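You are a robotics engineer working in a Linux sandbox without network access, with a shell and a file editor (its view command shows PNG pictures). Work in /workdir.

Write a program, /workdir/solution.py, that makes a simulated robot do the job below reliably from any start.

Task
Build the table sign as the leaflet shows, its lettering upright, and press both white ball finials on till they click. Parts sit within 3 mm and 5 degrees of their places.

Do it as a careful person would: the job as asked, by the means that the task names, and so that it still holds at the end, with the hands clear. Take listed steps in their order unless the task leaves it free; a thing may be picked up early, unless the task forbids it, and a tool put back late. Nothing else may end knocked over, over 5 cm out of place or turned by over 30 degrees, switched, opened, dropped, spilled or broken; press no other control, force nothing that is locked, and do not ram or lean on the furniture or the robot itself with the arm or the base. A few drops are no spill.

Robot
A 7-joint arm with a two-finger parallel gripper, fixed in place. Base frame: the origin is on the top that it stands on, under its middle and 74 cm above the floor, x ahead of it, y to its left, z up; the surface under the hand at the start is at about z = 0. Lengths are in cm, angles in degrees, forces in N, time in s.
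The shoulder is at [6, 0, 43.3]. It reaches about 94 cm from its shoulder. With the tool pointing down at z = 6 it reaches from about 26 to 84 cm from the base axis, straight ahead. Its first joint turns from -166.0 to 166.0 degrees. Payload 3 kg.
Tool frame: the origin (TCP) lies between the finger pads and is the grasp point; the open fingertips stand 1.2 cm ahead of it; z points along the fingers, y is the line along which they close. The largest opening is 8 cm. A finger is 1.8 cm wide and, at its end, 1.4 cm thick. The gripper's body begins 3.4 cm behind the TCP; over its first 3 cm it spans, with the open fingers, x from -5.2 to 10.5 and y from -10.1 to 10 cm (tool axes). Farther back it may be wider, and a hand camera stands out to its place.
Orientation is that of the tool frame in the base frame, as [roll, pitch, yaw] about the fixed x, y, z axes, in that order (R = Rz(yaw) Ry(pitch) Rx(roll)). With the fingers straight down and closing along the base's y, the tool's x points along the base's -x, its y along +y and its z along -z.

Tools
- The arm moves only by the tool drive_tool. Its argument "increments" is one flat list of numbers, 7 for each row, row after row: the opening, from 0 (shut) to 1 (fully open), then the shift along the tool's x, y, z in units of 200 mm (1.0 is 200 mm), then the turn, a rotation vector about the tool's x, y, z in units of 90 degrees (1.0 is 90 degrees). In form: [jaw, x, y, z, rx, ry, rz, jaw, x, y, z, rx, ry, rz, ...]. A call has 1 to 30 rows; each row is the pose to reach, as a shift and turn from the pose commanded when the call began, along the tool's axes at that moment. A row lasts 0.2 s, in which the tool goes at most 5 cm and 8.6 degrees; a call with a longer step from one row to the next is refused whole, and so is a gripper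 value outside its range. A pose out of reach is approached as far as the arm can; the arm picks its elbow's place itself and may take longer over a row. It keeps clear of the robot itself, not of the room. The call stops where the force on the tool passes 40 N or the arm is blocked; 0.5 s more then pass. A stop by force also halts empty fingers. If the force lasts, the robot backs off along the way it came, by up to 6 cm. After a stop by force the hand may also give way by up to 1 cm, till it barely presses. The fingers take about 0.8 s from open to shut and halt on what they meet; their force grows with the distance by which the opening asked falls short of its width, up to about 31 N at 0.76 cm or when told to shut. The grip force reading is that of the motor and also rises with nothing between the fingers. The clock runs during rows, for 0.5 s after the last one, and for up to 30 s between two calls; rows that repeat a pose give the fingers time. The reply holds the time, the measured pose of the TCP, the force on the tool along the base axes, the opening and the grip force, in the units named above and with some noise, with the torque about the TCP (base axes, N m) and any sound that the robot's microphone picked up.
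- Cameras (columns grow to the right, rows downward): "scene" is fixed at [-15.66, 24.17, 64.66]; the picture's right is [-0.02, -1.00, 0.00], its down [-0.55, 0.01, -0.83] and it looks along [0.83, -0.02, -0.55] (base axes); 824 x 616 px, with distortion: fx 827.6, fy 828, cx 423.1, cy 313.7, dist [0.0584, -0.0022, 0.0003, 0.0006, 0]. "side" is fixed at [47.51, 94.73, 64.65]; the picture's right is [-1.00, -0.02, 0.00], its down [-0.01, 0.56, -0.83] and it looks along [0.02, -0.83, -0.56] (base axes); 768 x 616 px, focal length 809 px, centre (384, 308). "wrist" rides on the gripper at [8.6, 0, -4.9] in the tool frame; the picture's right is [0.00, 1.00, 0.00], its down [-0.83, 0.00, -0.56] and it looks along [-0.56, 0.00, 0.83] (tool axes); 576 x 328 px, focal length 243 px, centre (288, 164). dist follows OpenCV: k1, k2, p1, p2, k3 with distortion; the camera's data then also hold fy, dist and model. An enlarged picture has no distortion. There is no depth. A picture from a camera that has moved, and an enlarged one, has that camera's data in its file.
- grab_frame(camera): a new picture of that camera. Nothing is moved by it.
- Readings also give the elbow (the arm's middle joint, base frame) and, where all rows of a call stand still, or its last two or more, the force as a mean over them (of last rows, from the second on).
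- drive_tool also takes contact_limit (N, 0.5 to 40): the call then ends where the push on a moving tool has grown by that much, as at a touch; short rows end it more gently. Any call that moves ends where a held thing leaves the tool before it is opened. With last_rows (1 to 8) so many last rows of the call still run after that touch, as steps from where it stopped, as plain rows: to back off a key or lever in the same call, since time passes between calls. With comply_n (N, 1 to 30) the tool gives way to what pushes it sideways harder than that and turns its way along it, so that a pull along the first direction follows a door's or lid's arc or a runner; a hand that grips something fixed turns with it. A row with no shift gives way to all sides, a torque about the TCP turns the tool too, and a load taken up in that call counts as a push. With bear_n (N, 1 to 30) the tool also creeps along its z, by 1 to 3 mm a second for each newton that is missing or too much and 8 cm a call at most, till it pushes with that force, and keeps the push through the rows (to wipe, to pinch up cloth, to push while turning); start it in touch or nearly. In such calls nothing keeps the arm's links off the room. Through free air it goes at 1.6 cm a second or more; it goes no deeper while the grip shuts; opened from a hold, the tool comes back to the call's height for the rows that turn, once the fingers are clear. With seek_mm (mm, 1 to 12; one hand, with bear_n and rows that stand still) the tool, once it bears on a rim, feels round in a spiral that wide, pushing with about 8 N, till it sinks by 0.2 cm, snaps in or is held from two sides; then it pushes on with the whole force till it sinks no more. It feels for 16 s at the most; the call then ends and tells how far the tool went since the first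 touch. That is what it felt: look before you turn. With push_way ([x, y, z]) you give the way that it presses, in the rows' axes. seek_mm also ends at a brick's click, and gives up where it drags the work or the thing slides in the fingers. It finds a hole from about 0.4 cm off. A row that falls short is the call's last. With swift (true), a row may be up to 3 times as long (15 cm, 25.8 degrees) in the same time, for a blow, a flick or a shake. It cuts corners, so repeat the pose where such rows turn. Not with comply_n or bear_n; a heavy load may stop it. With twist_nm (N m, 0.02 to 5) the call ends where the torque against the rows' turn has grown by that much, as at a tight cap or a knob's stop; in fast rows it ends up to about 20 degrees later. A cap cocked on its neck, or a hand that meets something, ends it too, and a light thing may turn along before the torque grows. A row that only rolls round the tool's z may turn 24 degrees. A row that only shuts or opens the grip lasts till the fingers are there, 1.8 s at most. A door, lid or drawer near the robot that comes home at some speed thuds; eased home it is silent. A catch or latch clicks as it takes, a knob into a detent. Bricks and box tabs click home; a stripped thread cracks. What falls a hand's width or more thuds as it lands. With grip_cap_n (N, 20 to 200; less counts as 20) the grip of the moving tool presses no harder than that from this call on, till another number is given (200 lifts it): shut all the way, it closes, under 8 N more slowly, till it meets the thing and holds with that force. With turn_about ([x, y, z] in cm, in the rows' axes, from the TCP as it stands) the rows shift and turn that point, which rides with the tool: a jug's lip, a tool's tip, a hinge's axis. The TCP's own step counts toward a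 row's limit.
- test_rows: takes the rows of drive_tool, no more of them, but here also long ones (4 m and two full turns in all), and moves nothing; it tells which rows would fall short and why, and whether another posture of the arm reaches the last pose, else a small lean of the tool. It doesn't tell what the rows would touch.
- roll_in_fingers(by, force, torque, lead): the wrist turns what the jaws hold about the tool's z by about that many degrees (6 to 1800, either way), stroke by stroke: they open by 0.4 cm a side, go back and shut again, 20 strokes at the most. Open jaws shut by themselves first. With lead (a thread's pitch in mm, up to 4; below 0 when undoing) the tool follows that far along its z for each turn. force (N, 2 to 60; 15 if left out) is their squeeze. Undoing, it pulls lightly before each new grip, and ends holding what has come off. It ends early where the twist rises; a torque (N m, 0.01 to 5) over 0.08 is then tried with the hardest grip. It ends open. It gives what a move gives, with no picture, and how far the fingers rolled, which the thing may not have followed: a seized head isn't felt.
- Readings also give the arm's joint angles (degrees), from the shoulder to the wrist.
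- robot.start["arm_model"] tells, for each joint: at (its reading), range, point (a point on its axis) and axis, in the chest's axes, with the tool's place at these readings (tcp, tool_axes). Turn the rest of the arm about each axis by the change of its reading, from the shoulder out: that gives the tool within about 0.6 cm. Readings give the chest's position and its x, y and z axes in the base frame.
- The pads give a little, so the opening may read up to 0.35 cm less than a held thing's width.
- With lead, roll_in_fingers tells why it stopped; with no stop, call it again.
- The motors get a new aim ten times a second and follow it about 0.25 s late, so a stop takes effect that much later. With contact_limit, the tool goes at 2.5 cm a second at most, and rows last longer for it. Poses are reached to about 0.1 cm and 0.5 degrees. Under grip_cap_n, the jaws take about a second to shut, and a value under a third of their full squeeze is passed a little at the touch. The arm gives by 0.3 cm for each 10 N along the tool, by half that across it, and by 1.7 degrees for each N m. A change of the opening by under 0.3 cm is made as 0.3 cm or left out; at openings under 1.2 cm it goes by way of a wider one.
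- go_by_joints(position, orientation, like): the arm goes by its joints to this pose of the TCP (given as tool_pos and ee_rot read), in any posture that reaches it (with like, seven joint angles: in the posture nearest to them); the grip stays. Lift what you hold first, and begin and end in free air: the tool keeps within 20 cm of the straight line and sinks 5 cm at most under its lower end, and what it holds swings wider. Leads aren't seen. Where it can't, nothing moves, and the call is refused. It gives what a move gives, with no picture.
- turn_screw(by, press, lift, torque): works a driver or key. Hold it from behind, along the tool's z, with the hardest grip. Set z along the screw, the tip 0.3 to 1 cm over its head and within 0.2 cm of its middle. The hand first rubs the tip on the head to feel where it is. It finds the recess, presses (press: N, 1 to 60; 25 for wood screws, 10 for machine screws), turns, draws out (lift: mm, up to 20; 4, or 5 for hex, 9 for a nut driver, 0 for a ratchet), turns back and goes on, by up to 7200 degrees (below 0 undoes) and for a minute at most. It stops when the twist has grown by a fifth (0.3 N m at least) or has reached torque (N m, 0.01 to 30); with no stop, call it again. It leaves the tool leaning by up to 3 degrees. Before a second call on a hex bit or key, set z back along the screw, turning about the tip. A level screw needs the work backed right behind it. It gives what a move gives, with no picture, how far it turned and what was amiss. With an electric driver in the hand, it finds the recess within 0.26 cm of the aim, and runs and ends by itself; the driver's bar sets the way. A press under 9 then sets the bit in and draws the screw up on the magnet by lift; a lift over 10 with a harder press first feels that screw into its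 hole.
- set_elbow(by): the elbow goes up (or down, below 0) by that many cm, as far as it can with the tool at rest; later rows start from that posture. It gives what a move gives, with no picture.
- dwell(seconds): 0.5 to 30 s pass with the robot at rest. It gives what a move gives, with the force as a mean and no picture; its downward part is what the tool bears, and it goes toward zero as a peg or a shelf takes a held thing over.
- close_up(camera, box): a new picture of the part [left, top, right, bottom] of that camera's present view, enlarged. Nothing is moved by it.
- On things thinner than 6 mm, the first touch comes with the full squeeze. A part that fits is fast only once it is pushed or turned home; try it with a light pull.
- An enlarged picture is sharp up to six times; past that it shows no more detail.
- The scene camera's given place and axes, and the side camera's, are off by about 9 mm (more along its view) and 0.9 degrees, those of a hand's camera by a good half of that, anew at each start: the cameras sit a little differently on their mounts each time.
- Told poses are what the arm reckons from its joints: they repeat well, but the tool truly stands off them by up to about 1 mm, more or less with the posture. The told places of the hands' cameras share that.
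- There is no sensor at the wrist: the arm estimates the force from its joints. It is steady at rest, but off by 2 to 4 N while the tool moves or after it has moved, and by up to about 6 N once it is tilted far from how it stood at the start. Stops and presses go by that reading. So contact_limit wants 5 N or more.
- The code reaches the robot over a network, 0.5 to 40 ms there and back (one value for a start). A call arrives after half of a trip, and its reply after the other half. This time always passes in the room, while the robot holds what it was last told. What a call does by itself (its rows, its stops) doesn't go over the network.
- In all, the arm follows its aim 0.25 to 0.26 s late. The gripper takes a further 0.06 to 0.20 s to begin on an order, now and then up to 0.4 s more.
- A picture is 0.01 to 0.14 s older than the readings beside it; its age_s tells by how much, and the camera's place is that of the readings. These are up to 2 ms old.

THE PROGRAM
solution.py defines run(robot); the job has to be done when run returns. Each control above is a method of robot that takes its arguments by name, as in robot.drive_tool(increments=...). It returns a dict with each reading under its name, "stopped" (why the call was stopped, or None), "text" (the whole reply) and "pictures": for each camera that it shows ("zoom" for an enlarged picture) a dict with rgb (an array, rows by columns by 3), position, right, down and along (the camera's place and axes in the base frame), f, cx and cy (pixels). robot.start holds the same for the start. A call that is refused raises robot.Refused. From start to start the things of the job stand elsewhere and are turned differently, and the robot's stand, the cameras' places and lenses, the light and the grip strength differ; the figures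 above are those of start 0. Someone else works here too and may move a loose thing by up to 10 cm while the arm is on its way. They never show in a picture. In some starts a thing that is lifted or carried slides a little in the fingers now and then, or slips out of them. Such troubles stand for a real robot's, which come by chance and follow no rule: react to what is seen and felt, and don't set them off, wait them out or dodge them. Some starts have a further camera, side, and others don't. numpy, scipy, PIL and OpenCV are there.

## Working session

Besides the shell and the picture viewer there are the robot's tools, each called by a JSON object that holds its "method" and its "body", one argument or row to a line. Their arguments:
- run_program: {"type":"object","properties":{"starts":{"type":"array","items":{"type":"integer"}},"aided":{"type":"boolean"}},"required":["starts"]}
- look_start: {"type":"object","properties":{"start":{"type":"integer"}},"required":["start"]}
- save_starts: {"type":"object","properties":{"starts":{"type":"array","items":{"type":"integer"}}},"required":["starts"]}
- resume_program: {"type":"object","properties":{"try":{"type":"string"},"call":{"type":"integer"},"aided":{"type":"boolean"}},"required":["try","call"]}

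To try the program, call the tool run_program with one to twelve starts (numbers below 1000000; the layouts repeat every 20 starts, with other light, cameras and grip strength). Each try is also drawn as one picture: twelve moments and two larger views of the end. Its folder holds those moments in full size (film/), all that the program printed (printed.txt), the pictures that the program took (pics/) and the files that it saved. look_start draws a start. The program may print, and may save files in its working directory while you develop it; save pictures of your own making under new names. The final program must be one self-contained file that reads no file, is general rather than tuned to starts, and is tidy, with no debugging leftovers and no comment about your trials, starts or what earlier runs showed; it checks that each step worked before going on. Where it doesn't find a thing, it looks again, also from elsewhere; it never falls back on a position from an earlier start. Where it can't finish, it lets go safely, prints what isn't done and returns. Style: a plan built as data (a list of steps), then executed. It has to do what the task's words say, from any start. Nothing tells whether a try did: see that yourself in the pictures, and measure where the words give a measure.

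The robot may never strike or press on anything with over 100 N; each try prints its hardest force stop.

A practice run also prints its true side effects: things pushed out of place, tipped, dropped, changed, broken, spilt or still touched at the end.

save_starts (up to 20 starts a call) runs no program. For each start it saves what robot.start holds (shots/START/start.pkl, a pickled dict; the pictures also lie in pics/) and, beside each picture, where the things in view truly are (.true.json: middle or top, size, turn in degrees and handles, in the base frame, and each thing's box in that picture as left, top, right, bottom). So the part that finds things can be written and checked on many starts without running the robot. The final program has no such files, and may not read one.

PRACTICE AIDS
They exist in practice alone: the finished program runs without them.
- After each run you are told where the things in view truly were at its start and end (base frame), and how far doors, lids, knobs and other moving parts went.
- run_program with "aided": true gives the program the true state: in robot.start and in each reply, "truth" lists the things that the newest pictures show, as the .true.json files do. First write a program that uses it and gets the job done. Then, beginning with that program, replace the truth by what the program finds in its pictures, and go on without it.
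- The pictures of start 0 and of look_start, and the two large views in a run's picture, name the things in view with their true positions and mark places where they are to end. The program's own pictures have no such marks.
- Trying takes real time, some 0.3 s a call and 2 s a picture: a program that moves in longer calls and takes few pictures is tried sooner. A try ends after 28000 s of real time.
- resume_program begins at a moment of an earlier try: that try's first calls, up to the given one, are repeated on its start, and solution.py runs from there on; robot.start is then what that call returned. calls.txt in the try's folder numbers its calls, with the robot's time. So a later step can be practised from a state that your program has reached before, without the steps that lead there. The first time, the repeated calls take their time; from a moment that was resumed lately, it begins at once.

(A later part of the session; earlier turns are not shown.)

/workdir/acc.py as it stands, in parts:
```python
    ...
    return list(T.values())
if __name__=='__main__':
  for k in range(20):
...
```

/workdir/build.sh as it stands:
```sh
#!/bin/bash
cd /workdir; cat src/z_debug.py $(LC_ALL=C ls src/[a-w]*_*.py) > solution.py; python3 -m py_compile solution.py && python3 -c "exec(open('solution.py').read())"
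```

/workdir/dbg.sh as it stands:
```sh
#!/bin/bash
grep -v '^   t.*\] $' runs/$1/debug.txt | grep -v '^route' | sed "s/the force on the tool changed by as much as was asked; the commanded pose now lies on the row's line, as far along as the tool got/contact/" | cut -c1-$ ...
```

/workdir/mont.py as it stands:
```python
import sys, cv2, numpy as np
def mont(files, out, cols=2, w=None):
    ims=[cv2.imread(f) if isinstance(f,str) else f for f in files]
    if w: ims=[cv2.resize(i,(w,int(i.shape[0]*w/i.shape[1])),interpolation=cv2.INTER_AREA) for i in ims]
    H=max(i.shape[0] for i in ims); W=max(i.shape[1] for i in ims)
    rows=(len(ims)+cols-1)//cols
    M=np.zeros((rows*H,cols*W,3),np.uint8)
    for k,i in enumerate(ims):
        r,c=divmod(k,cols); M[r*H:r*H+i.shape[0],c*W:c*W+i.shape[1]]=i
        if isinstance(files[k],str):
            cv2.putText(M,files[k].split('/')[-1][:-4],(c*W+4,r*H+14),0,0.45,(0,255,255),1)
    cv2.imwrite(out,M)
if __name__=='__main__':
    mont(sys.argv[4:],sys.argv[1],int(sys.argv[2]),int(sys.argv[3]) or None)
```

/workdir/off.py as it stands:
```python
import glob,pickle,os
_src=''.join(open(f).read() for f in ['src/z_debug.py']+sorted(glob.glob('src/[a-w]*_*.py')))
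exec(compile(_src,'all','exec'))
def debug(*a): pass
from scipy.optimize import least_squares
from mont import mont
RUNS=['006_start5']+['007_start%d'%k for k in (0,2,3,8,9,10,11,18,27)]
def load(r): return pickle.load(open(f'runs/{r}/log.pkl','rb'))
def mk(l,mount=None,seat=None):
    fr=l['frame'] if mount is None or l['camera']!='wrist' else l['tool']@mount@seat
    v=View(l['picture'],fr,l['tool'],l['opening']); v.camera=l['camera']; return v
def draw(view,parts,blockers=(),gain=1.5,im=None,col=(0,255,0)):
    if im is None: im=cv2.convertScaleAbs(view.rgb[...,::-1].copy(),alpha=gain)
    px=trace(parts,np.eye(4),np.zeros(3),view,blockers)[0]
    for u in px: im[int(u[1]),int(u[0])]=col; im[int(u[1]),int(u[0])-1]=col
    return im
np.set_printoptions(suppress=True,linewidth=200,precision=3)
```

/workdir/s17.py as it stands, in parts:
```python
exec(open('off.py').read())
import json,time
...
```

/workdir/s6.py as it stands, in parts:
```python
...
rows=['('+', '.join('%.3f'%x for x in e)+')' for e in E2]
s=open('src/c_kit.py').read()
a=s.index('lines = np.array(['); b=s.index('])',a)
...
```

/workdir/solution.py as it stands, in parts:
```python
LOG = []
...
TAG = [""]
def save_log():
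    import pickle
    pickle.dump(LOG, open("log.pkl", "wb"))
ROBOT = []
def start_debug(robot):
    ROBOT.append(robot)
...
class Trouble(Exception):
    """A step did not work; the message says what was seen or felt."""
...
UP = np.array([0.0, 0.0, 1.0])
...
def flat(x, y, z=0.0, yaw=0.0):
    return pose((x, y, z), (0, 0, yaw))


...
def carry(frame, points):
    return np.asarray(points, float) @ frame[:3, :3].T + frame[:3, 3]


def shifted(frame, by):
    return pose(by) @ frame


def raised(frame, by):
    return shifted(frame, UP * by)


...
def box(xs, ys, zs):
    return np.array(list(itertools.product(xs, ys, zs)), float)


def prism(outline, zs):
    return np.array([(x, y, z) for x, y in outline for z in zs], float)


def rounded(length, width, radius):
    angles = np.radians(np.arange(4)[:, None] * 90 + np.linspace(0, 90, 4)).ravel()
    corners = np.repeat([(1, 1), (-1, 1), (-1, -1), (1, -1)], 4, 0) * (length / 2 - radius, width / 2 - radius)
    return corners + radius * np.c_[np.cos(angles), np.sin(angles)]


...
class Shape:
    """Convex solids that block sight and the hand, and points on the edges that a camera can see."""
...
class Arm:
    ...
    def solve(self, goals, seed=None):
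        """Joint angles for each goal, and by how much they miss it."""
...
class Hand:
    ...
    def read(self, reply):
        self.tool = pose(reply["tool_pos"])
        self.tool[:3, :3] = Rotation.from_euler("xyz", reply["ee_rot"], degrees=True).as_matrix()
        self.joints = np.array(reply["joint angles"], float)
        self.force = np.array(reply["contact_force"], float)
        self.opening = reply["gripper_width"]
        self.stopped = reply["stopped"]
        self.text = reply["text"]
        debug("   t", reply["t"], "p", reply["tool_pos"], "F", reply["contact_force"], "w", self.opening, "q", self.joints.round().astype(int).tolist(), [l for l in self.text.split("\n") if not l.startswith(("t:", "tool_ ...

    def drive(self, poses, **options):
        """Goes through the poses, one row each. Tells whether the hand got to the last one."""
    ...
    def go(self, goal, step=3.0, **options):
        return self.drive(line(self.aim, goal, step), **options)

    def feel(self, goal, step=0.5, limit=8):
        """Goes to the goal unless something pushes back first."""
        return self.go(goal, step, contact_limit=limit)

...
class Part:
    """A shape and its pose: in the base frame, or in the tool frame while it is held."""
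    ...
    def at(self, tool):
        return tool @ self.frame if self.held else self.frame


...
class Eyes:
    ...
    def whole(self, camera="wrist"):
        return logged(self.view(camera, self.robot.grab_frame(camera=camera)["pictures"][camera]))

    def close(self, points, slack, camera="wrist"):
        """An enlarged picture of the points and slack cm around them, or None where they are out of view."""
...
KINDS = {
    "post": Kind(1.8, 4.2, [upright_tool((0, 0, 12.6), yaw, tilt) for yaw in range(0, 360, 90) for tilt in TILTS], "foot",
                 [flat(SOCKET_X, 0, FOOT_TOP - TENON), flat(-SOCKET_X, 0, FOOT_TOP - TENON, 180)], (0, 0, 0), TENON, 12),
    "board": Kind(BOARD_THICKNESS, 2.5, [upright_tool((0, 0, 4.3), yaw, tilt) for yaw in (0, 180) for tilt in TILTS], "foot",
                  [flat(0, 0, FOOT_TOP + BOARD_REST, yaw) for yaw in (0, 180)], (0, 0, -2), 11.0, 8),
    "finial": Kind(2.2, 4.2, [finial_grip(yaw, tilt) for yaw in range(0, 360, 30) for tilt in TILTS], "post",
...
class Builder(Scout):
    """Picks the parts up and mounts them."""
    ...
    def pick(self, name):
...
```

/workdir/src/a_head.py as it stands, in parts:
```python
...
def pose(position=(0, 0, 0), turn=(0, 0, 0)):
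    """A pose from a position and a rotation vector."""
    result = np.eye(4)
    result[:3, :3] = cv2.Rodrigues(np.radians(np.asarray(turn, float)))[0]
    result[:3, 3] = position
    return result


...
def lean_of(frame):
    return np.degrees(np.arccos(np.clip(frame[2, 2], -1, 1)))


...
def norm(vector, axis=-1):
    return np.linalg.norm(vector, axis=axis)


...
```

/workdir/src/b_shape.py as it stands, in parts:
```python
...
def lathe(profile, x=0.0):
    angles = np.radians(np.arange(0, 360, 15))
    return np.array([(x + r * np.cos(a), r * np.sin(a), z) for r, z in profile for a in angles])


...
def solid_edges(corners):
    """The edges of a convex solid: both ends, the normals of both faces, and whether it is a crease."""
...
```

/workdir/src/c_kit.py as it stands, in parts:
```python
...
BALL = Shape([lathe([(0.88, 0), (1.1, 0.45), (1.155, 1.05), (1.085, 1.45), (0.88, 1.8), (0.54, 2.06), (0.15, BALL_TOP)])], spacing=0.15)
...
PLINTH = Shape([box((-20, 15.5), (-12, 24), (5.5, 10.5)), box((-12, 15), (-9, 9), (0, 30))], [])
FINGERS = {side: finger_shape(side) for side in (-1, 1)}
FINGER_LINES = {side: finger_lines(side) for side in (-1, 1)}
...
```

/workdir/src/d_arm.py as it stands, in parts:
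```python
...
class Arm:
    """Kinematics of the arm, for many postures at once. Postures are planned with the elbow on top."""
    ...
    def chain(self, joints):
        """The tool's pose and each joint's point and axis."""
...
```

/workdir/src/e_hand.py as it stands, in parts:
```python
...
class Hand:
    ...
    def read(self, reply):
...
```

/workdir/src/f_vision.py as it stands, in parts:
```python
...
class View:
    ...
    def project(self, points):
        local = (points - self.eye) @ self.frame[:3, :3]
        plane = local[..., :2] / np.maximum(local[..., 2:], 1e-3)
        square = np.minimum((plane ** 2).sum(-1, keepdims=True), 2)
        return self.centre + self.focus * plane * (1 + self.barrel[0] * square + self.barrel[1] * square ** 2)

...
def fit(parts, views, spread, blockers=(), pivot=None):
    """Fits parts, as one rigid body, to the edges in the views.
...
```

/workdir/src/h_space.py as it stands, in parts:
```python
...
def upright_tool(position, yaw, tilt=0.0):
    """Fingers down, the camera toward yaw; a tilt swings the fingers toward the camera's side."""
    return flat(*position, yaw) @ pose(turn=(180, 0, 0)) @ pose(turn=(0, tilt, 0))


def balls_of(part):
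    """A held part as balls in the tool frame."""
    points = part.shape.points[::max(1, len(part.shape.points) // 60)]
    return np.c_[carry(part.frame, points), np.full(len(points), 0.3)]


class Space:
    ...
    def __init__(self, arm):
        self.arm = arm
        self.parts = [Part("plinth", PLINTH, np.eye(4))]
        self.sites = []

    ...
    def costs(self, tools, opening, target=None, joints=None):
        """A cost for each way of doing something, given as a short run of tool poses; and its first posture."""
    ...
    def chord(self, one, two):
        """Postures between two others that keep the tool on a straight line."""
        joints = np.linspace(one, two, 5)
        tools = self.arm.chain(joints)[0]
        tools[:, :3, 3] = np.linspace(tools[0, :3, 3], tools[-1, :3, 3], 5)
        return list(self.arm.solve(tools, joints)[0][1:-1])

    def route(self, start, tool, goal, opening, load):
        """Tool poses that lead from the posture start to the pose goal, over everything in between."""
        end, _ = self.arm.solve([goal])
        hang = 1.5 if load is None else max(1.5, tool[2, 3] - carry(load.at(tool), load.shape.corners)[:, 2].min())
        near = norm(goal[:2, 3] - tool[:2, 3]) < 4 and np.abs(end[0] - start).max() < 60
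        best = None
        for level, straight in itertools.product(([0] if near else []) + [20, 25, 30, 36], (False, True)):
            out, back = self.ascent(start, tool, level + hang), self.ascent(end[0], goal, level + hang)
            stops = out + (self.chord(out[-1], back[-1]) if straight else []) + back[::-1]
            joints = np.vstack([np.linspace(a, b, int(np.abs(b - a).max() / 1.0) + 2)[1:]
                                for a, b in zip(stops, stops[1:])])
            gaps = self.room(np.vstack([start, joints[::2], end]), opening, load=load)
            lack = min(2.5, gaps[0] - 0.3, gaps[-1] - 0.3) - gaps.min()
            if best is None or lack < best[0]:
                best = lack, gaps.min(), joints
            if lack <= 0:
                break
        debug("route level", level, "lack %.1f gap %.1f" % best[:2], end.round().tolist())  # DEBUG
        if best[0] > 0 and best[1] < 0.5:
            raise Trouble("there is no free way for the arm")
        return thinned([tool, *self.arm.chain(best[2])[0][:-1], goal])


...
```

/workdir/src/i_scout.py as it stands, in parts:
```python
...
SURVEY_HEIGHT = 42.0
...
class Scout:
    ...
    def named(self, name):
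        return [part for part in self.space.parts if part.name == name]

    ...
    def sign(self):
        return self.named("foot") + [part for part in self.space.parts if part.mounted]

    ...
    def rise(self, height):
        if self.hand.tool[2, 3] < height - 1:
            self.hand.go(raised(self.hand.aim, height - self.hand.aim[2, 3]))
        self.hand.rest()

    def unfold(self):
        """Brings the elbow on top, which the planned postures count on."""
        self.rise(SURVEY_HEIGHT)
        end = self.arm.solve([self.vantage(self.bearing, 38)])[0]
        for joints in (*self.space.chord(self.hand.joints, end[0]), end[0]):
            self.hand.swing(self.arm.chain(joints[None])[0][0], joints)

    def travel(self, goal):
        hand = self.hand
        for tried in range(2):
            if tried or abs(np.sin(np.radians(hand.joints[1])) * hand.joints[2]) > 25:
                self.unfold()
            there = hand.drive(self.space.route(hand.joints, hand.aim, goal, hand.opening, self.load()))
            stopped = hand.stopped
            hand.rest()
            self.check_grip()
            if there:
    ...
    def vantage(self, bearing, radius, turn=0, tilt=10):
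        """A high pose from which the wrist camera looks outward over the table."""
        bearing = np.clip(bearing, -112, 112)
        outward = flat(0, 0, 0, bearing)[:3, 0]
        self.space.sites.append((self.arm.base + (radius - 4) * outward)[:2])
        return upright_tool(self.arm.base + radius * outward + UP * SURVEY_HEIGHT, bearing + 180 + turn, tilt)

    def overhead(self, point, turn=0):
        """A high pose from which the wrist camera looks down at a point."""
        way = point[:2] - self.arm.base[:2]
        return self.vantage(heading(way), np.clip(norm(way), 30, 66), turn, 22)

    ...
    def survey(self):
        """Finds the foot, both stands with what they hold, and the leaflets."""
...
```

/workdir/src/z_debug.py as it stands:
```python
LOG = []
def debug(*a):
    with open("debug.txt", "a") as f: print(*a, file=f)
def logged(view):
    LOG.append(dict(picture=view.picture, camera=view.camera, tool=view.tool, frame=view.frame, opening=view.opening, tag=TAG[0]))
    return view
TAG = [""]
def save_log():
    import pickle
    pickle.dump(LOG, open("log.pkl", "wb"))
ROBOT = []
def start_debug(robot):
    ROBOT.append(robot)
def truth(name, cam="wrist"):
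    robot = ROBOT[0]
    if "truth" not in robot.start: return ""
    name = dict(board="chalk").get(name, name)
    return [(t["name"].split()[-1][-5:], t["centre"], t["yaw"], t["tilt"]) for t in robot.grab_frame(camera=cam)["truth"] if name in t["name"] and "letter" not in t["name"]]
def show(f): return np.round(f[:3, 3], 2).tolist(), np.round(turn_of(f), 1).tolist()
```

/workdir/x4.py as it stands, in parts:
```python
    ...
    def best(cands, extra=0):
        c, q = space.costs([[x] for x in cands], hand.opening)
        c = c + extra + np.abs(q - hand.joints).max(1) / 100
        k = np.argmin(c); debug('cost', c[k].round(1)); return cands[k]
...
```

View /workdir/tmp/m.png

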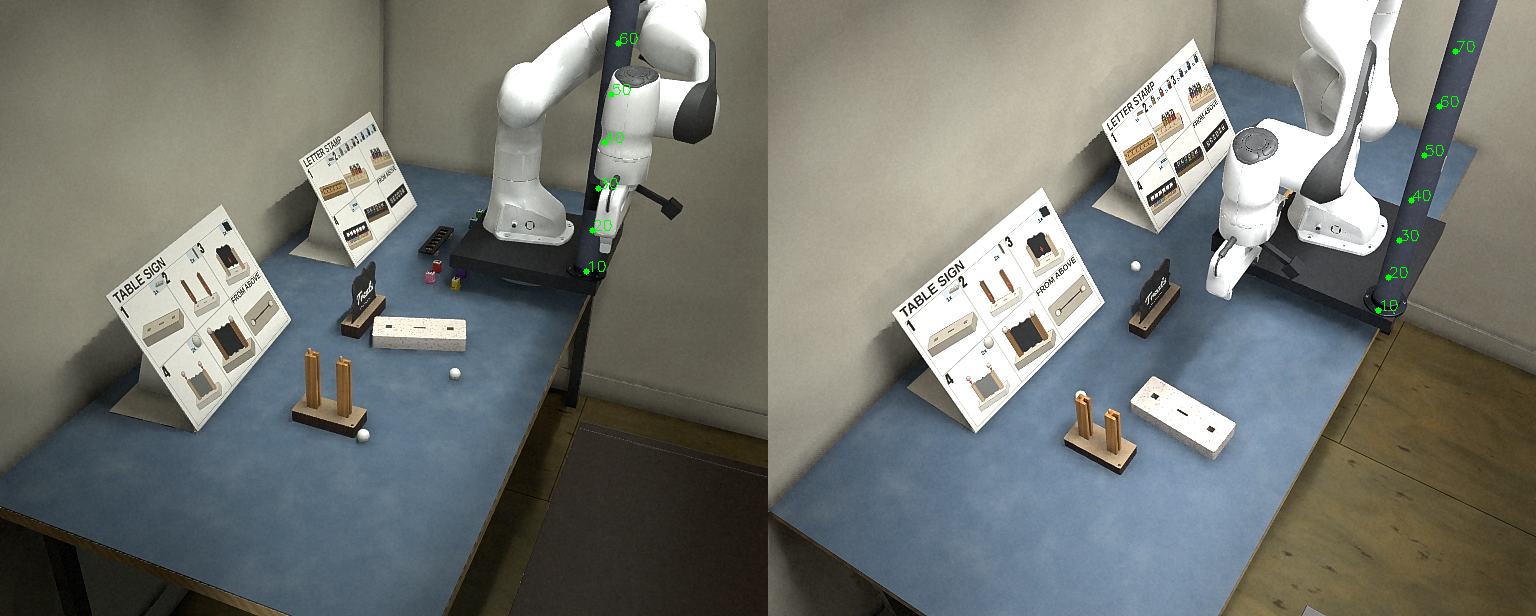

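```bash
cd /workdir && python3 - <<'E'
exec(open('/workdir/off.py').read())
import pickle
st=pickle.load(open('shots/14/start.pkl','rb'))
arm=Arm(st)
def clear(js):
    T,P,_=arm.chain(js)
    pts=np.concatenate([np.linspace(P[:,1],P[:,3],5,axis=1),np.linspace(P[:,3],P[:,5],8,axis=1),np.linspace(P[:,6],T[:,:3,3],4,axis=1)],1)
    return norm(pts[...,:2]-(-15,18.5)).min(1).round(), T[:,:3,3].round()
a=np.array([13,-50,88,107,51,81,88.]); b=np.array([78,-23,0,142,0,70,0.])
for name,path in dict(direct=[a,[13,-10,88,30,0,170,0],[78,-10,0,30,0,170,0],b],
   two=[a,[13,-45,88,55,30,120,40],[13,-10,88,25,0,170,0],[78,-10,0,25,0,170,0],b],
   three=[a,[13,-35,88,40,0,150,0],[13,0,88,20,0,170,0],[78,0,0,20,0,170,0],b]).items():
    print(name)
    for u,v in zip(path,path[1:]):
        c,t=clear(np.linspace(u,v,7)); print(' ',c,t[[2,4,6]].tolist())
E
```

```text
direct
  [7. 7. 6. 4. 2. 1. 6.] [[-29.0, 42.0, 59.0], [-21.0, 32.0, 77.0], [-6.0, 19.0, 89.0]]
  [ 6.  8. 11. 14. 17. 21. 24.] [[-2.0, 17.0, 91.0], [3.0, 14.0, 92.0], [9.0, 13.0, 93.0]]
  [24. 24. 24. 24. 24. 24. 24.] [[12.0, 30.0, 84.0], [14.0, 40.0, 65.0], [14.0, 37.0, 42.0]]
two
  [ 7.  8.  9. 10. 11. 12. 13.] [[-33.0, 47.0, 50.0], [-38.0, 42.0, 59.0], [-40.0, 35.0, 67.0]]
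  [13. 12. 10.  8.  6.  3.  7.] [[-31.0, 30.0, 77.0], [-19.0, 24.0, 86.0], [-6.0, 18.0, 90.0]]
  [ 7.  9. 11. 14. 18. 21. 24.] [[-2.0, 15.0, 92.0], [3.0, 13.0, 93.0], [8.0, 11.0, 94.0]]
  [24. 24. 24. 24. 24. 24. 24.] [[12.0, 30.0, 86.0], [15.0, 40.0, 66.0], [14.0, 37.0, 42.0]]
three
  [ 7.  8.  9.  9. 10. 11. 12.] [[-30.0, 44.0, 54.0], [-30.0, 36.0, 68.0], [-25.0, 25.0, 80.0]]
  [12.  8.  5.  4.  5. 11. 17.] [[-17.0, 23.0, 86.0], [-8.0, 21.0, 90.0], [2.0, 18.0, 92.0]]
  [17. 19. 20. 21. 22. 23. 24.] [[5.0, 19.0, 92.0], [7.0, 19.0, 92.0], [10.0, 18.0, 92.0]]
  [24. 24. 24. 24. 24. 24. 24.] [[13.0, 34.0, 84.0], [15.0, 42.0, 65.0], [14.0, 37.0, 42.0]]
```

```bash
cd /workdir && python3 - <<'E'
exec(open('/workdir/off.py').read())
import pickle
st=pickle.load(open('shots/14/start.pkl','rb'))
arm=Arm(st)
def clear(js):
    T,P,_=arm.chain(js)
    pts=np.concatenate([np.linspace(P[:,1],P[:,3],5,axis=1),np.linspace(P[:,3],P[:,5],8,axis=1),np.linspace(P[:,6],T[:,:3,3],4,axis=1)],1)
    return norm(pts[...,:2]-(-15,18.5)).min(1).round(), T[:,:3,3].round(), T[:,:3,2].round(1)
a=np.array([13,-50,88,107,51,81,88.]); b=np.array([78,-23,0,142,0,70,0.])
for q6 in (60,90,120,150,170): print(q6,[x.tolist() for x in clear(np.array([[0,0,0,15,0,q6,0.]]))])
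for name,path in dict(
   two=[a,[13,-35,88,25,0,170,0],[13,0,88,12,0,170,0],[78,0,0,12,0,170,0],b],
   turn=[a,[13,-35,130,60,0,150,0],[13,0,130,30,0,170,0],[78,0,0,30,0,170,0],b],
   turn2=[a,[53,-45,88,60,0,150,0],[53,0,88,30,0,170,0],[78,0,0,30,0,170,0],b],
   ).items():
    print(name)
    for u,v in zip(path,path[1:]):
        c,t,z=clear(np.linspace(u,v,7)); print(' ',c,t[[2,4,6]].tolist())
E
```

```text
60 [[28.0], [[34.0, -0.0, 128.0]], [[1.0, -0.0, 0.3]]]
90 [[28.0], [[38.0, -0.0, 117.0]], [[1.0, -0.0, -0.3]]]
120 [[28.0], [[37.0, -0.0, 106.0]], [[0.7, -0.0, -0.7]]]
150 [[28.0], [[30.0, -0.0, 96.0]], [[0.3, -0.0, -1.0]]]
170 [[28.0], [[23.0, -0.0, 93.0]], [[-0.1, 0.0, -1.0]]]
two
  [ 7.  9. 10. 11. 12. 13. 11.] [[-32.0, 42.0, 56.0], [-31.0, 30.0, 71.0], [-25.0, 14.0, 83.0]]
  [11.  7.  4.  3.  6. 12. 18.] [[-16.0, 14.0, 88.0], [-7.0, 15.0, 92.0], [3.0, 16.0, 93.0]]
  [18. 19. 20. 21. 22. 23. 25.] [[5.0, 16.0, 93.0], [7.0, 16.0, 93.0], [9.0, 16.0, 93.0]]
  [25. 24. 24. 24. 24. 24. 24.] [[13.0, 33.0, 86.0], [15.0, 42.0, 67.0], [14.0, 37.0, 42.0]]
turn
  [ 7.  9. 11. 13. 15. 16. 17.] [[-34.0, 38.0, 42.0], [-38.0, 27.0, 49.0], [-38.0, 17.0, 60.0]]
  [17. 16. 14. 12. 10.  6.  4.] [[-33.0, 15.0, 72.0], [-23.0, 14.0, 83.0], [-11.0, 13.0, 90.0]]
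  [ 4.  4.  9. 13. 18. 21. 24.] [[-5.0, 18.0, 90.0], [2.0, 21.0, 90.0], [10.0, 21.0, 90.0]]
  [24. 24. 24. 24. 24. 24. 24.] [[13.0, 35.0, 80.0], [15.0, 41.0, 63.0], [14.0, 37.0, 42.0]]
turn2
  [ 7. 10. 15. 19. 24. 25. 27.] [[-36.0, 35.0, 49.0], [-40.0, 19.0, 59.0], [-36.0, 1.0, 69.0]]
  [27. 25. 21. 17. 13.  8.  3.] [[-30.0, 3.0, 79.0], [-21.0, 8.0, 86.0], [-11.0, 14.0, 90.0]]
  [ 3.  5.  9. 14. 18. 21. 24.] [[-5.0, 19.0, 90.0], [3.0, 21.0, 90.0], [10.0, 21.0, 90.0]]
  [24. 24. 24. 24. 24. 24. 24.] [[13.0, 35.0, 80.0], [15.0, 41.0, 63.0], [14.0, 37.0, 42.0]]
```

```bash
cd /workdir && python3 -c "
import json
j=json.load(open('shots/0/pics/000_scene.true.json')); print(j if isinstance(j,dict) and len(str(j))<900 else str(j)[:1200])"
python3 - <<'E'
def sub(f,a,b):
    s=open(f).read(); assert s.count(a)==1,(f,a,s.count(a)); open(f,'w').write(s.replace(a,b))
sub('src/i_scout.py','''        """Brings the elbow on top, which the planned postures count on."""
        self.rise(SURVEY_HEIGHT)
        end = self.arm.solve([self.vantage(self.bearing, 38)])[0]
        for joints in (*self.space.chord(self.hand.joints, end[0]), end[0]):
            self.hand.swing(self.arm.chain(joints[None])[0][0], joints)
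''','''        """Brings the elbow on top, which the planned postures count on.

        An arm that reaches round the stand's mast gets past it by standing up straight.
        """
        def swing(joints):
            return self.hand.swing(self.arm.chain(joints[None])[0][0], joints)

        self.rise(SURVEY_HEIGHT)
        end = self.arm.solve([self.vantage(self.bearing, 38)])[0][0]
        if not swing(end):
            turn, lean, twist = self.hand.joints[:3]
            tall = [(*shoulder, 15, 0, 20, 0) for shoulder in ((turn, lean, twist), (turn, -5, twist), (end[0], -5, 0))]
            if not all(swing(joints) for joints in between([self.hand.joints, *tall, end], 30)):
                raise Trouble("the arm cannot get its elbow on top")
''')
sub('src/h_space.py','''            joints = np.vstack([np.linspace(a, b, int(np.abs(b - a).max() / 1.0) + 2)[1:]
                                for a, b in zip(stops, stops[1:])])
''','''            joints = between(stops, 1.0)
''')
sub('src/h_space.py','''def balls_of(part):''','''def between(stops, step):
    """Postures from the first stop through all others, at most step degrees apart."""
    stops = np.array(stops, float)
    return np.vstack([np.linspace(a, b, int(np.abs(b - a).max() / step) + 2)[1:] for a, b in zip(stops, stops[1:])])


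def balls_of(part):''')
sub('src/h_space.py','''[Part("plinth", PLINTH, np.eye(4))]''','''[Part("plinth", PLINTH, np.eye(4)), Part("mast", MAST, np.eye(4))]''')
sub('src/c_kit.py','''FINGERS = {''','''MAST = Shape([prism(rounded(7, 7, 3) + (-15, 18.5), (10, 100))], [])
FINGERS = {''')
E
cat > x7.py <<'E'

def full(name):
    return [t for t in ROBOT[0].grab_frame(camera="scene")["truth"] if name in t["name"] and "letter" not in t["name"]]
def run(robot):
    start_debug(robot)
    b=Builder(robot); b.survey()
    rnd=np.random.default_rng(int(abs(robot.start["tool_pos"][0])*100))
    foot=b.named("foot")[0].frame[:3,3]; easel=b.named("easel")[0].frame[:3,3]; rack=b.named("rack")[0].frame[:3,3]
    for k,name in enumerate(("finial","finial","post","post","board")):
        try:
            if name=="finial":
                for p in b.named("post"): p.mounted=False
                KINDS["finial"]=KINDS["finial"]._replace(host="foot",seats=[flat(0,0,16,y) for y in range(0,360,60)])
            b.pick(name); part=b.load()
            home=part.home[:3,3]; goal=home+(foot-home)*rnd.uniform(0.1,0.7)
            low=carry(part.at(b.hand.tool),part.shape.corners)[:,2].min()
            h=rnd.uniform(6,20)
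            b.hand.go(raised(b.hand.aim,20-low))
            b.travel(shifted(b.hand.aim,(goal-home)*(1,1,0)))
            b.hand.feel(raised(b.hand.aim,h-20),1)
            b.hand.jaw=0.4; b.hand.drive([b.hand.aim,shifted(b.hand.aim,(0.5,0.5,0)),shifted(b.hand.aim,(1,1,0.5)),shifted(b.hand.aim,(2,2,1))]); robot.dwell(seconds=2)
            part.held=False; b.space.parts.remove(part)
            b.rise(30)
            T=full(dict(board="chalk").get(name,name))
            t=min(T,key=lambda t:norm(np.subtract(t["centre"],goal*(1,1,0))))
            print(name,"from",round(h),goal[:2].round(),"->",t["centre"],t["yaw"],t["tilt"],"L",len(LOG))
            c=np.array(t["centre"]); r=1.3 if name=="finial" else 8
            for turn in (0,90,-90):
                b.travel(b.overhead(c,turn)); TAG[0]="drop "+name; b.eyes.whole(); b.eyes.close(c+box((-r,r),(-r,r),(0,)),0.5)
            if name=="finial":
                b.space.parts.append(Part("finial",BALL,flat(*c[:2]))); b.space.parts[-1].mounted=True
                for yaw in (0,120,240):
                    tools=[upright_tool(c+UP*7,yaw+d,t) for d in (0,30,-30) for t in (20,10,30,0)]
                    cost=b.space.costs([[t] for t in tools],4)[0]
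                    if cost.min()<100:
                        b.travel(tools[cost.argmin()]); TAG[0]="near"; b.eyes.close(c[None],2)
                b.space.parts.pop() if k==1 else None
        except Trouble as e: print("T",name,e.args[0])
    save_log()
E
./build.sh; cat x7.py >> solution.py
```

```text
{'time_s': 0.0, 'things': [{'name': 'terrazzo sign foot', 'centre': [52.2, 25.7, 1.6], 'size': [20.0, 8.0, 3.2], 'yaw': 105.0, 'tilt': 0, 'foot_top_z': [0.0, 3.2], 'box': [290, 412, 486, 513]}, {'name': 'grooved post', 'centre': [69.2, 40.4, 8.0], 'size': [2.2, 1.8, 14.6], 'yaw': -45.0, 'tilt': 0, 'foot_top_z': [0.7, 15.3], 'box': [251, 269, 283, 367]}, {'name': 'grooved post', 'centre': [73.7, 35.9, 8.0], 'size': [2.2, 1.8, 14.6], 'yaw': -45.0, 'tilt': 0, 'foot_top_z': [0.7, 15.3], 'box': [295, 251, 323, 346]}, {'name': 'treats chalkboard', 'centre': [52.7, 6.7, 7.2], 'size': [13.0, 0.4, 13.0], 'yaw': -135.0, 'tilt': 0, 'foot_top_z': [0.7, 13.7], 'box': [518, 355, 623, 478]}, {'name': 'white ball finial', 'centre': [39.9, 17.5, 1.1], 'size': [2.3, 2.3, 2.2], 'yaw': 147.0, 'tilt': 0, 'foot_top_z': [0.0, 2.2], 'box': [458, 541, 483, 568]}, {'name': 'white ball finial', 'centre': [67.5, 28.8, 1.1], 'size': [2.3, 2.3, 2.2], 'yaw': 121.0, 'tilt': 0, 'foot_top_z': [0.0, 2.2], 'box': [356, 368, 375, 388]}, {'name': 'leaflet', 'centre': [77.7, 8.7, 13.3], 'size': [42.0, 19.3, 26.5], 'yaw': -132.0, 'tilt': 0, 'foot_top_z': [0.0, 26.5], 'box': [356, 100, 726, 445]}, {'name': 'pink letter bl
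```

{"method": "run_program", "body": {
  "starts": [14,3,12,7],
  "aided": true
}}

```text
start 14: the program ran to its end; ended at 395 s after 288 calls; force stops 0; side effects: none; picture: runs/014_start14/film.png
truly, at the start (base frame, cm): terrazzo sign foot middle [13.2, 44.3, 1.6], turned -160.0 degrees; grooved post middle [15.3, 77.5, 8.0], turned 0.0 degrees; grooved post middle [21.7, 77.5, 8.0], turned 0.0 degrees; treats chalkboard middle [27.5, 42.0, 7.2], turned -90.0 degrees; white ball finial middle [10.3, 80.2, 1.1], turned -124.0 degrees; white ball finial middle [1.4, 54.8, 1.1], turned 15.0 degrees
truly, at the end (base frame, cm): terrazzo sign foot middle [13.2, 44.3, 1.6], turned -160.0 degrees; grooved post middle [14.2, 61.2, 7.3], turned 0.0 degrees; grooved post middle [16.2, 53.3, 2.9], turned 12.0 degrees; treats chalkboard middle [28.2, 44.0, 3.2], turned -81.0 degrees; white ball finial middle [10.3, 80.2, 1.1], turned -124.0 degrees; white ball finial middle [-2.4, 54.9, 1.1], turned 4.0 degrees
finial from 13 [ 5. 56.] -> [-2.4, 54.9, 1.1] 4.0 0 L 17
T finial the hand has no room to take and mount the finial
post from 17 [14. 61.] -> [14.2, 61.2, 7.3] 0.0 0 L 35
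post from 16 [17. 59.] -> [16.2, 53.3, 2.9] 12.0 71 L 46
board from 11 [21. 43.] -> [28.2, 44.0, 3.2] -81.0 92 L 57

start 3: the program ran to its end; ended at 431 s after 306 calls; force stops 0; side effects: none; picture: runs/014_start3/film.png
truly, at the start (base frame, cm): terrazzo sign foot middle [30.7, 64.5, 1.6], turned 93.0 degrees; grooved post middle [15.3, 67.5, 8.0], turned 0.0 degrees; grooved post middle [21.7, 67.5, 8.0], turned 0.0 degrees; treats chalkboard middle [27.5, 32.0, 7.2], turned -90.0 degrees; white ball finial middle [14.3, 40.9, 1.1], turned -5.0 degrees; white ball finial middle [22.1, 47.6, 1.1], turned -110.0 degrees
truly, at the end (base frame, cm): terrazzo sign foot middle [30.7, 64.5, 1.6], turned 93.0 degrees; grooved post middle [22.1, 66.1, 9.8], turned 0.0 degrees; grooved post middle [27.6, 65.5, 10.5], turned 0.0 degrees; treats chalkboard middle [28.3, 45.7, 6.4], turned -88.0 degrees; white ball finial middle [23.4, 61.2, 1.1], turned 6.0 degrees; white ball finial middle [24.8, 58.2, 1.2], turned -18.0 degrees; leaflet middle [49.3, 66.7, 13.3], turned -92.0 degrees
finial from 6 [24. 52.] -> [25.1, 56.0, 1.1] 88.0 180 L 14
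finial from 11 [24. 55.] -> [24.8, 58.2, 1.2] -18.0 101 L 27
post from 8 [28. 65.] -> [27.6, 65.5, 10.5] 0.0 0 L 41
post from 18 [22. 66.] -> [22.1, 66.1, 9.8] 0.0 0 L 52
board from 10 [28. 38.] -> [28.3, 45.7, 6.4] -88.0 83 L 63

start 12: the program ran to its end; ended at 351 s after 245 calls; force stops 0; side effects: none; picture: runs/014_start12/film.png
truly, at the start (base frame, cm): terrazzo sign foot middle [8.1, 58.8, 1.6], turned 175.0 degrees; grooved post middle [15.3, 72.5, 8.0], turned 0.0 degrees; grooved post middle [21.7, 72.5, 8.0], turned 0.0 degrees; treats chalkboard middle [27.5, 37.0, 7.2], turned -90.0 degrees; white ball finial middle [38.3, 27.7, 1.1], turned -143.0 degrees; white ball finial middle [28.4, 64.8, 1.1], turned -31.0 degrees
truly, at the end (base frame, cm): terrazzo sign foot middle [8.1, 58.8, 1.6], turned 175.0 degrees; grooved post middle [11.7, 61.2, 4.1], turned 2.0 degrees; grooved post middle [21.0, 64.9, 0.9], turned -104.0 degrees; treats chalkboard middle [7.6, 35.0, 0.2], turned 29.0 degrees; white ball finial middle [31.1, 35.1, 1.1], turned -143.0 degrees; white ball finial middle [33.0, 68.5, 1.1], turned -54.0 degrees
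finial from 11 [31. 35.] -> [31.1, 35.1, 1.1] -143.0 0 L 14
T finial the finial is not in the fingers
post from 16 [11. 65.] -> [11.6, 60.8, 4.1] 0.0 90 L 29
post from 14 [13. 63.] -> [11.7, 61.2, 4.1] 2.0 90 L 40
board from 11 [17. 49.] -> [7.6, 35.0, 0.2] 29.0 90 L 51

start 7: the program ran to its end; ended at 415 s after 305 calls; force stops 0; side effects: sign finial on the floor; picture: runs/014_start7/film.png
truly, at the start (base frame, cm): terrazzo sign foot middle [23.8, -61.1, 1.6], turned 30.0 degrees; grooved post middle [36.9, -65.6, 8.0], turned -135.0 degrees; grooved post middle [32.4, -70.2, 8.0], turned -135.0 degrees; treats chalkboard middle [3.2, -49.2, 7.2], turned 135.0 degrees; white ball finial middle [6.0, -28.6, 1.1], turned 75.0 degrees; white ball finial middle [32.5, -45.0, 1.1], turned 171.0 degrees
truly, at the end (base frame, cm): terrazzo sign foot middle [23.8, -61.1, 1.6], turned 30.0 degrees; grooved post middle [29.4, -63.9, 7.3], turned -154.0 degrees; grooved post middle [23.6, -72.1, 0.9], turned 146.0 degrees; treats chalkboard middle [17.8, -49.7, 0.2], turned 122.0 degrees; white ball finial middle [-15.8, -2.7, -72.9], turned 93.0 degrees; white ball finial middle [30.0, -49.6, 1.1], turned 170.0 degrees
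finial from 18 [  9. -34.] -> [18.9, -41.2, 1.1] -158.0 180 L 14
finial from 15 [ 30. -49.] -> [30.0, -49.6, 1.1] 170.0 0 L 27
post from 16 [ 26. -64.] -> [26.3, -63.8, 10.5] -135.0 0 L 41
post from 12 [ 30. -63.] -> [29.4, -63.9, 7.3] -154.0 0 L 52
board from 16 [ 10. -53.] -> [17.8, -49.7, 0.2] 122.0 90 L 63
```

```bash
cd /workdir && ./dbg.sh 014_start12 | grep -B7 -A1 LOST | cut -c1-230; python3 - <<'E'
exec(open('/workdir/off.py').read())
ims=[]
for r,i0 in (('014_start3',14),('014_start3',27),('014_start7',14)):
    L=load(r)
    for l in L[i0:i0+9]:
        if l['tag'] in('near',) or (l['tag'].startswith('drop') and l['picture']['f']>300):
            im=l['picture']['rgb'][...,::-1]; h,w=im.shape[:2]
            s=60 if l['tag']!='near' else 150
            ims.append(cv2.resize(cv2.convertScaleAbs(im[h//2-s:h//2+s,w//2-s:w//2+s].copy(),alpha=1.3),(200,200)))
    while len(ims)%6: ims.append(ims[0]*0)
mont(ims,'tmp/m.png',6)
E
```

```text
fit ['finial']  q 0.72 [0.35 0.06 0.01] [ 0. -0.  0.] -> ([38.31, 27.61, 0.02], [0.0, -0.0, 0.0]) L13
fit ['finial'] held q 0.86 [ 0.11  0.   -0.08] [-0.  -0.5  0. ] -> ([38.42, 27.66, 5.01], [-0.4, 0.7, 0.4]) L14
TRUTH [('inial', [38.3, 27.6, 6.0], -143.0, 0), ('inial', [28.4, 64.8, 1.1], -31.0, 0)]
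spot finial ([28.26, 64.75, 0.0], [0.0, 0.0, 0.0]) 0.79
fit ['finial']  q 0.86 [-0.07 -0.26 -0.  ] [ 0. -0.  0.] -> ([28.19, 64.48, -0.0], [0.0, -0.0, 0.0]) L23
best grip finial 0.9 ([0.0, 0.0, 1.56], [-170.8, 45.8, 14.9])
fit ['finial']  q 0.79 [0.19 0.2  0.02] [-0. -0.  0.] -> ([28.38, 64.68, 0.02], [-0.0, -0.0, 0.0]) L24
LOST finial [('foot', [8.1, 58.8, 1.6], 175.0, 0), ('post', [15.3, 72.5, 8.0], 0.0, 0), ('post', [21.7, 72.5, 8.0], 0.0, 0), ('board', [27.5, 37.0, 7.2], -90.0, 0), ('inial', [31.1, 35.1, 1.1], -143.0, 0), ('inial', [33.
best grip post 2.3 ([0.0, 0.0, 12.6], [0.0, 180.0, 0.0])
```

View /workdir/tmp/m.png

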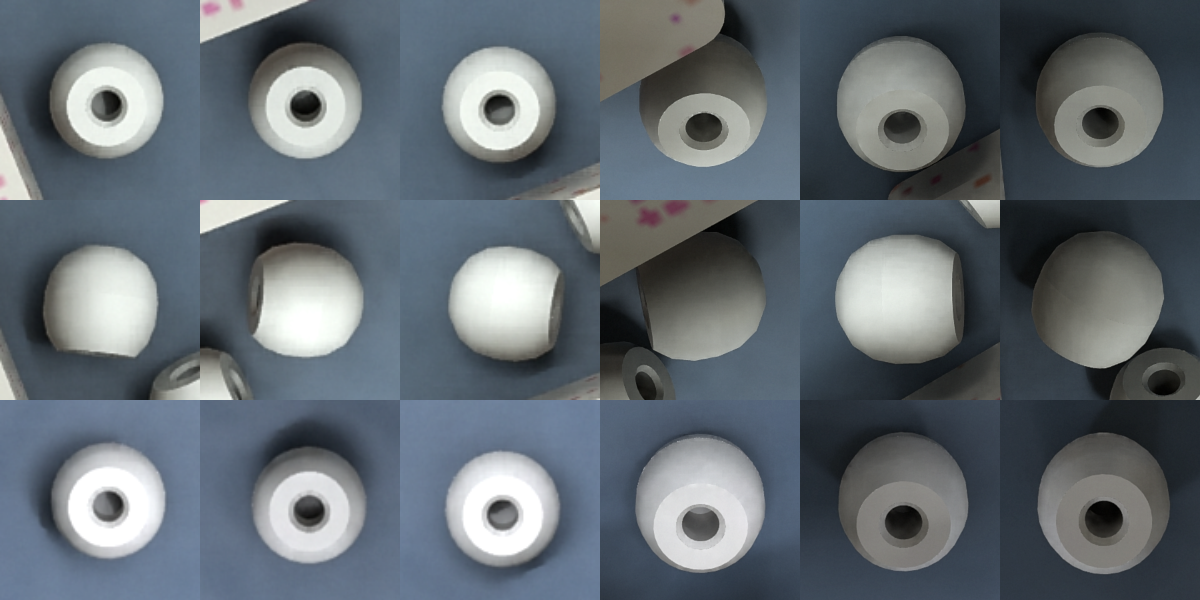

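```bash
cd /workdir && cat > chk.py <<'E'
import sys,glob,ast,numpy as np
for d in sorted(glob.glob(f'runs/{sys.argv[1]}_start*')):
    ls=[l for l in open(d+'/debug.txt') if l.startswith('=====') and '[(' in l]
    l=ls[-1]; T=ast.literal_eval(l[l.index('[('):])
    f=[t for t in T if t[0]=='foot'][0]; P=[t for t in T if t[0]=='post']
    a=np.radians(f[2]); R=np.array([[np.cos(a),np.sin(a)],[-np.sin(a),np.cos(a)]])
    out=[]
    for t in T:
        if t[0] in('post','board','inial'):
            p=R@(np.subtract(t[1],f[1])[:2]); x=dict(post=6.65,board=0,inial=7.15)[t[0]]*np.sign(p[0]); z=dict(post=8.7,board=9.2,inial=16.1)[t[0]]
            out.append('%s%+d(%.2f %.2f %.1f t%d)'%(t[0][0],np.sign(x),p[0]-x,p[1],t[1][2]-z,t[3]))
    print(d[5:],l[6:14],*out)
E
python3 chk.py 013; grep -h "snap" runs/01[23]*/debug.txt | sed 's/.*F \[\(.*\)\] w.*/\1/' | awk '{printf "%s ", $3}'; echo; grep -h -A1 "snap" runs/01[23]*/debug.txt | grep lower | sed 's/.*free \(\w*\) left \[\([^]]*\)\].*/\1 \2/' | awk '{printf "%s:%s ", substr($1,1,1), $4}'
```

```text
013_start10 take the p-1(0.05 0.03 0.0 t0) p+1(0.05 -0.03 0.0 t0) b+0(-0.10 0.00 0.0 t0) i+1(0.05 -0.05 0.0 t0) i-1(0.05 0.05 0.0 t0)
013_start11 take the p-1(0.03 -0.00 0.0 t0) p+1(0.10 0.05 0.0 t0) b+0(0.13 0.05 0.0 t0) i-1(0.04 -0.10 0.0 t0) i+1(0.05 0.06 0.0 t0)
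013_start12 take the p-1(-0.07 -0.09 0.0 t0) p+1(-0.02 -0.02 0.0 t0) b+0(-0.10 -0.01 0.0 t0) i+1(-0.02 0.02 0.0 t0) i-1(-0.07 -0.13 0.0 t0)
013_start14 find the p-1(-6.68 -30.48 -0.7 t0) p-1(-12.69 -28.29 -0.7 t0) b+0(-12.65 7.05 -2.0 t0) i-1(-2.40 -34.73 -15.0 t0) i+1(0.35 -13.90 -15.0 t0)
013_start16 take the p-1(0.00 0.10 0.0 t0) p+1(0.04 -0.00 0.0 t0) b+0(0.00 0.00 0.0 t0) i-1(-0.04 0.10 0.0 t0) i+1(-0.02 0.03 0.0 t0)
013_start17 take the p-1(-0.07 0.03 0.0 t0) p+1(-0.03 -0.04 0.0 t0) b+0(0.10 0.01 0.0 t0) i-1(-0.07 -0.00 0.0 t0) i+1(-0.03 -0.00 0.0 t0)
013_start18 take the p-1(-0.02 -0.03 0.0 t0) p+1(0.02 0.03 0.0 t0) b+0(0.00 0.00 0.0 t0) i-1(-0.03 0.04 0.0 t0) i+1(0.06 0.06 0.0 t0)
013_start23 take the p+1(0.06 -0.05 0.0 t0) p-1(0.04 -0.05 0.0 t0) b+0(0.00 0.00 0.0 t0) i+1(0.06 0.02 0.0 t0) i-1(0.04 -0.03 0.0 t0)
013_start25 take the p+1(-0.07 0.04 0.0 t0) p-1(-0.07 -0.06 0.0 t0) b+0(-0.08 0.06 0.0 t0) i+1(-0.07 0.05 0.0 t0) i-1(-0.07 -0.07 0.0 t0)
013_start33 take the p-1(-0.03 -0.04 0.0 t0) p+1(0.04 -0.05 0.0 t0) b+0(0.11 -0.08 0.0 t0) i+1(0.03 0.02 0.0 t0) i-1(-0.03 -0.02 0.0 t0)
013_start35 take the p+1(-0.03 0.08 0.0 t0) p-1(-0.08 0.01 0.0 t0) b+0(-0.20 -0.02 0.0 t0) i+1(-0.02 0.02 0.0 t0) i-1(-0.17 -0.04 0.0 t0)
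013_start55 take the p-1(-0.07 -0.09 0.0 t0) p+1(-0.03 0.08 0.0 t0) b+0(-0.10 -0.01 0.0 t0) i+1(-0.02 0.02 0.0 t0) i-1(-0.07 -0.03 0.0 t0)
21.0 22.7 22.4 20.8 21.2 -3.0 13.9 14.4 14.2 23.5 25.0 18.7 13.7 28.8 21.5 19.2 16.2 17.5 28.4 1.9 24.8 5.0 21.0 20.7 24.4 26.0 23.4 20.2 22.9 22.9 24.0 26.0 21.3 14.9 19.3 23.3 23.9 27.5 15.1 13.4 16.2 14.1 
T:-0.16 T:-0.07 T:-0.27 T:-0.29 T:-0.22 F:0.15 T:-0.76 T:-0.85 T:-0.7 T:-0.31 T:-0.26 T:-0.2 T:-0.31 T:-0.11 T:-0.21 T:-0.19 T:-0.69 T:-0.74 T:-0.22 F:-0.19 T:-0.27 F:-0.15 T:-0.19 T:-0.1 T:-0.21 T:-0.19 T:-0.23 T:-0.26 T:-0.24 T:-0.1 T:-0.19 T:-0.17 T:-0.18 T:-0.23 T:-0.27 T:-0.33 T:-0.08 T:-0.15 T:-0.68 T:-0.75 T:-0.67 T:-0.68 
```

```bash
cd /workdir && cat pf.py; cat > fb.py <<'E'
exec(open('/workdir/off.py').read())
exec(open('pf.py').read().split('if __name__')[0].replace("exec(open('off.py').read())",""))
def ballshape(p):
    prof=[(p[0],0),(p[1],0.45),(p[2],1.05),(p[3],1.45),(p[4],1.8),(p[5],2.06),(0.15,p[6])]
    body=lathe(prof); edges=solid_edges(body)
    for r,z in ((p[7],0),(p[8],0.0)):
        ring=lathe([(r,z)]); edges+=[(a,b,-UP,-UP,True) for a,b in zip(ring,np.roll(ring,-1,0))]
    return Shape([body],edges,0.15)
P0=[0.83,1.1,1.155,1.085,0.88,0.54,2.2,0.41,0.3]
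def views(r,i0): return [mk(l) for l in load(r)[i0:i0+9] if l['tag']=='near' or (l['tag'].startswith('drop') and l['picture']['f']>300)]
CASES=[('014_start3',14,(25.1,56.0,1.1),180),('014_start3',27,(24.8,58.2,1.2),101),('014_start7',14,(18.9,-41.2,1.1),180)]
if __name__=='__main__':
  S=ballshape(P0); ims=[]
  for r,i0,c,tilt in CASES:
    vs=views(r,i0); best=None
    for az in range(0,360,30) if tilt<170 else [0]:
        fr=flat(*c,az)@pose(turn=(tilt,0,0))@pose((0,0,-1.1)); p=Part('finial',S,fr)
        ch,q=fit([p],vs[3:],(0.15,0.15,0.1,8,8,8),pivot=c)
        if best is None or q>best[0]: best=q,ch@fr
    print(r,best[0],lean_of(best[1]),carry(best[1],(0,0,1.1)))
    for v in vs[3:]:
        im=draw(v,[Part('f',S,best[1])],gain=1.5); u=v.project(np.array([c]))[0].astype(int); ims.append(cv2.resize(im[max(u[1]-130,0):u[1]+130,u[0]-130:u[0]+130],(390,390)))
  mont(ims,'tmp/m.png',3)
E
python3 fb.py
```

```text
def visible(part,view,blockers):
    fr=part.at(view.tool); keep=part.shape.facing(carry(inverse(fr),view.eye)); P=carry(fr,part.shape.points)
    keep&=view.shows(view.project(P),5)
    for p in blockers+[part]:
        b=inverse(p.at(view.tool)); keep&=~p.shape.hides(carry(b,view.eye),carry(b,P),-.01 if p is part or p.shape is RACK else .06)
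    return np.nonzero(keep)[0]
def paramfit(groups,modes,spread,reaches=(8,6,4,3,3),prior=.3):
    """groups: list of (parts, views, blockers); modes: name->fn(part,points)->(n,3) local displacement"""
    names=list(modes); x=np.zeros(len(names)+6*len(groups)); sp=np.r_[np.full(len(names),prior),np.tile(spread,len(groups))]
    for reach in reaches:
        A=[];G=[];W=[]
        for g,(parts,views,bl) in enumerate(groups):
            o=len(names)+6*g
            for v in views:
                for p in parts:
                    idx=visible(p,v,[q for q in parts if q is not p]+bl)
                    if not len(idx): continue
                    loc=p.shape.points[idx]; D=[modes[n](p,loc) for n in names]
                    par=v.tool if p.held else np.eye(4); piv=parts[0].frame[:3,3]
                    def proj(y,t=0):
                        return v.project(carry(par@nudge(piv,y[o:o+6])@p.frame,loc+t*p.shape.tangents[idx]+sum(a*d for a,d in zip(y,D))))
                    px=proj(x); n=unit(proj(x,.01)-px)[:,::-1]*(1,-1); gap,c=v.edges_near(px,n,reach)
                    J=np.zeros((len(px),len(x)))
                    for j in list(range(len(names)))+list(range(o,o+6)):
                        y=x.copy(); y[j]+=.01; J[:,j]=((proj(y)-px)*n).sum(1)*100
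                    A.append(J);G.append(gap);W.append(c)
        A=np.vstack(A);G=np.concatenate(G);W=np.concatenate(W); s=np.zeros(len(x))
        for _ in range(6):
            w=W/(1+((G-A@s)/(reach/4))**2); H=(A.T*w)@A+np.diag(sp**-2); s=np.linalg.solve(H,(A.T*w)@G-x/sp**2)
        x+=s
    sd=np.sqrt(np.diag(np.linalg.inv(H)))
    for j,n in enumerate(names): print('  %s %.3f +- %.3f'%(n,x[j],sd[j]))
    print(x[len(names):].reshape(-1,6), 'res',np.median(np.abs(G-A@s)))
    return x
def sel(shape,cond,vec): return lambda p,P:(cond(P)[:,None]*vec(P) if p.shape is shape else 0*P)
Z=lambda P:UP+0*P
014_start3 0.6387515474434219 178.54853823096573 [25.044 56.015  0.992]
014_start3 0.6898658421212738 98.065079442867 [24.732 58.113  1.09 ]
014_start7 0.6393004649520325 177.80394846582806 [ 18.861 -41.189   0.993]
```

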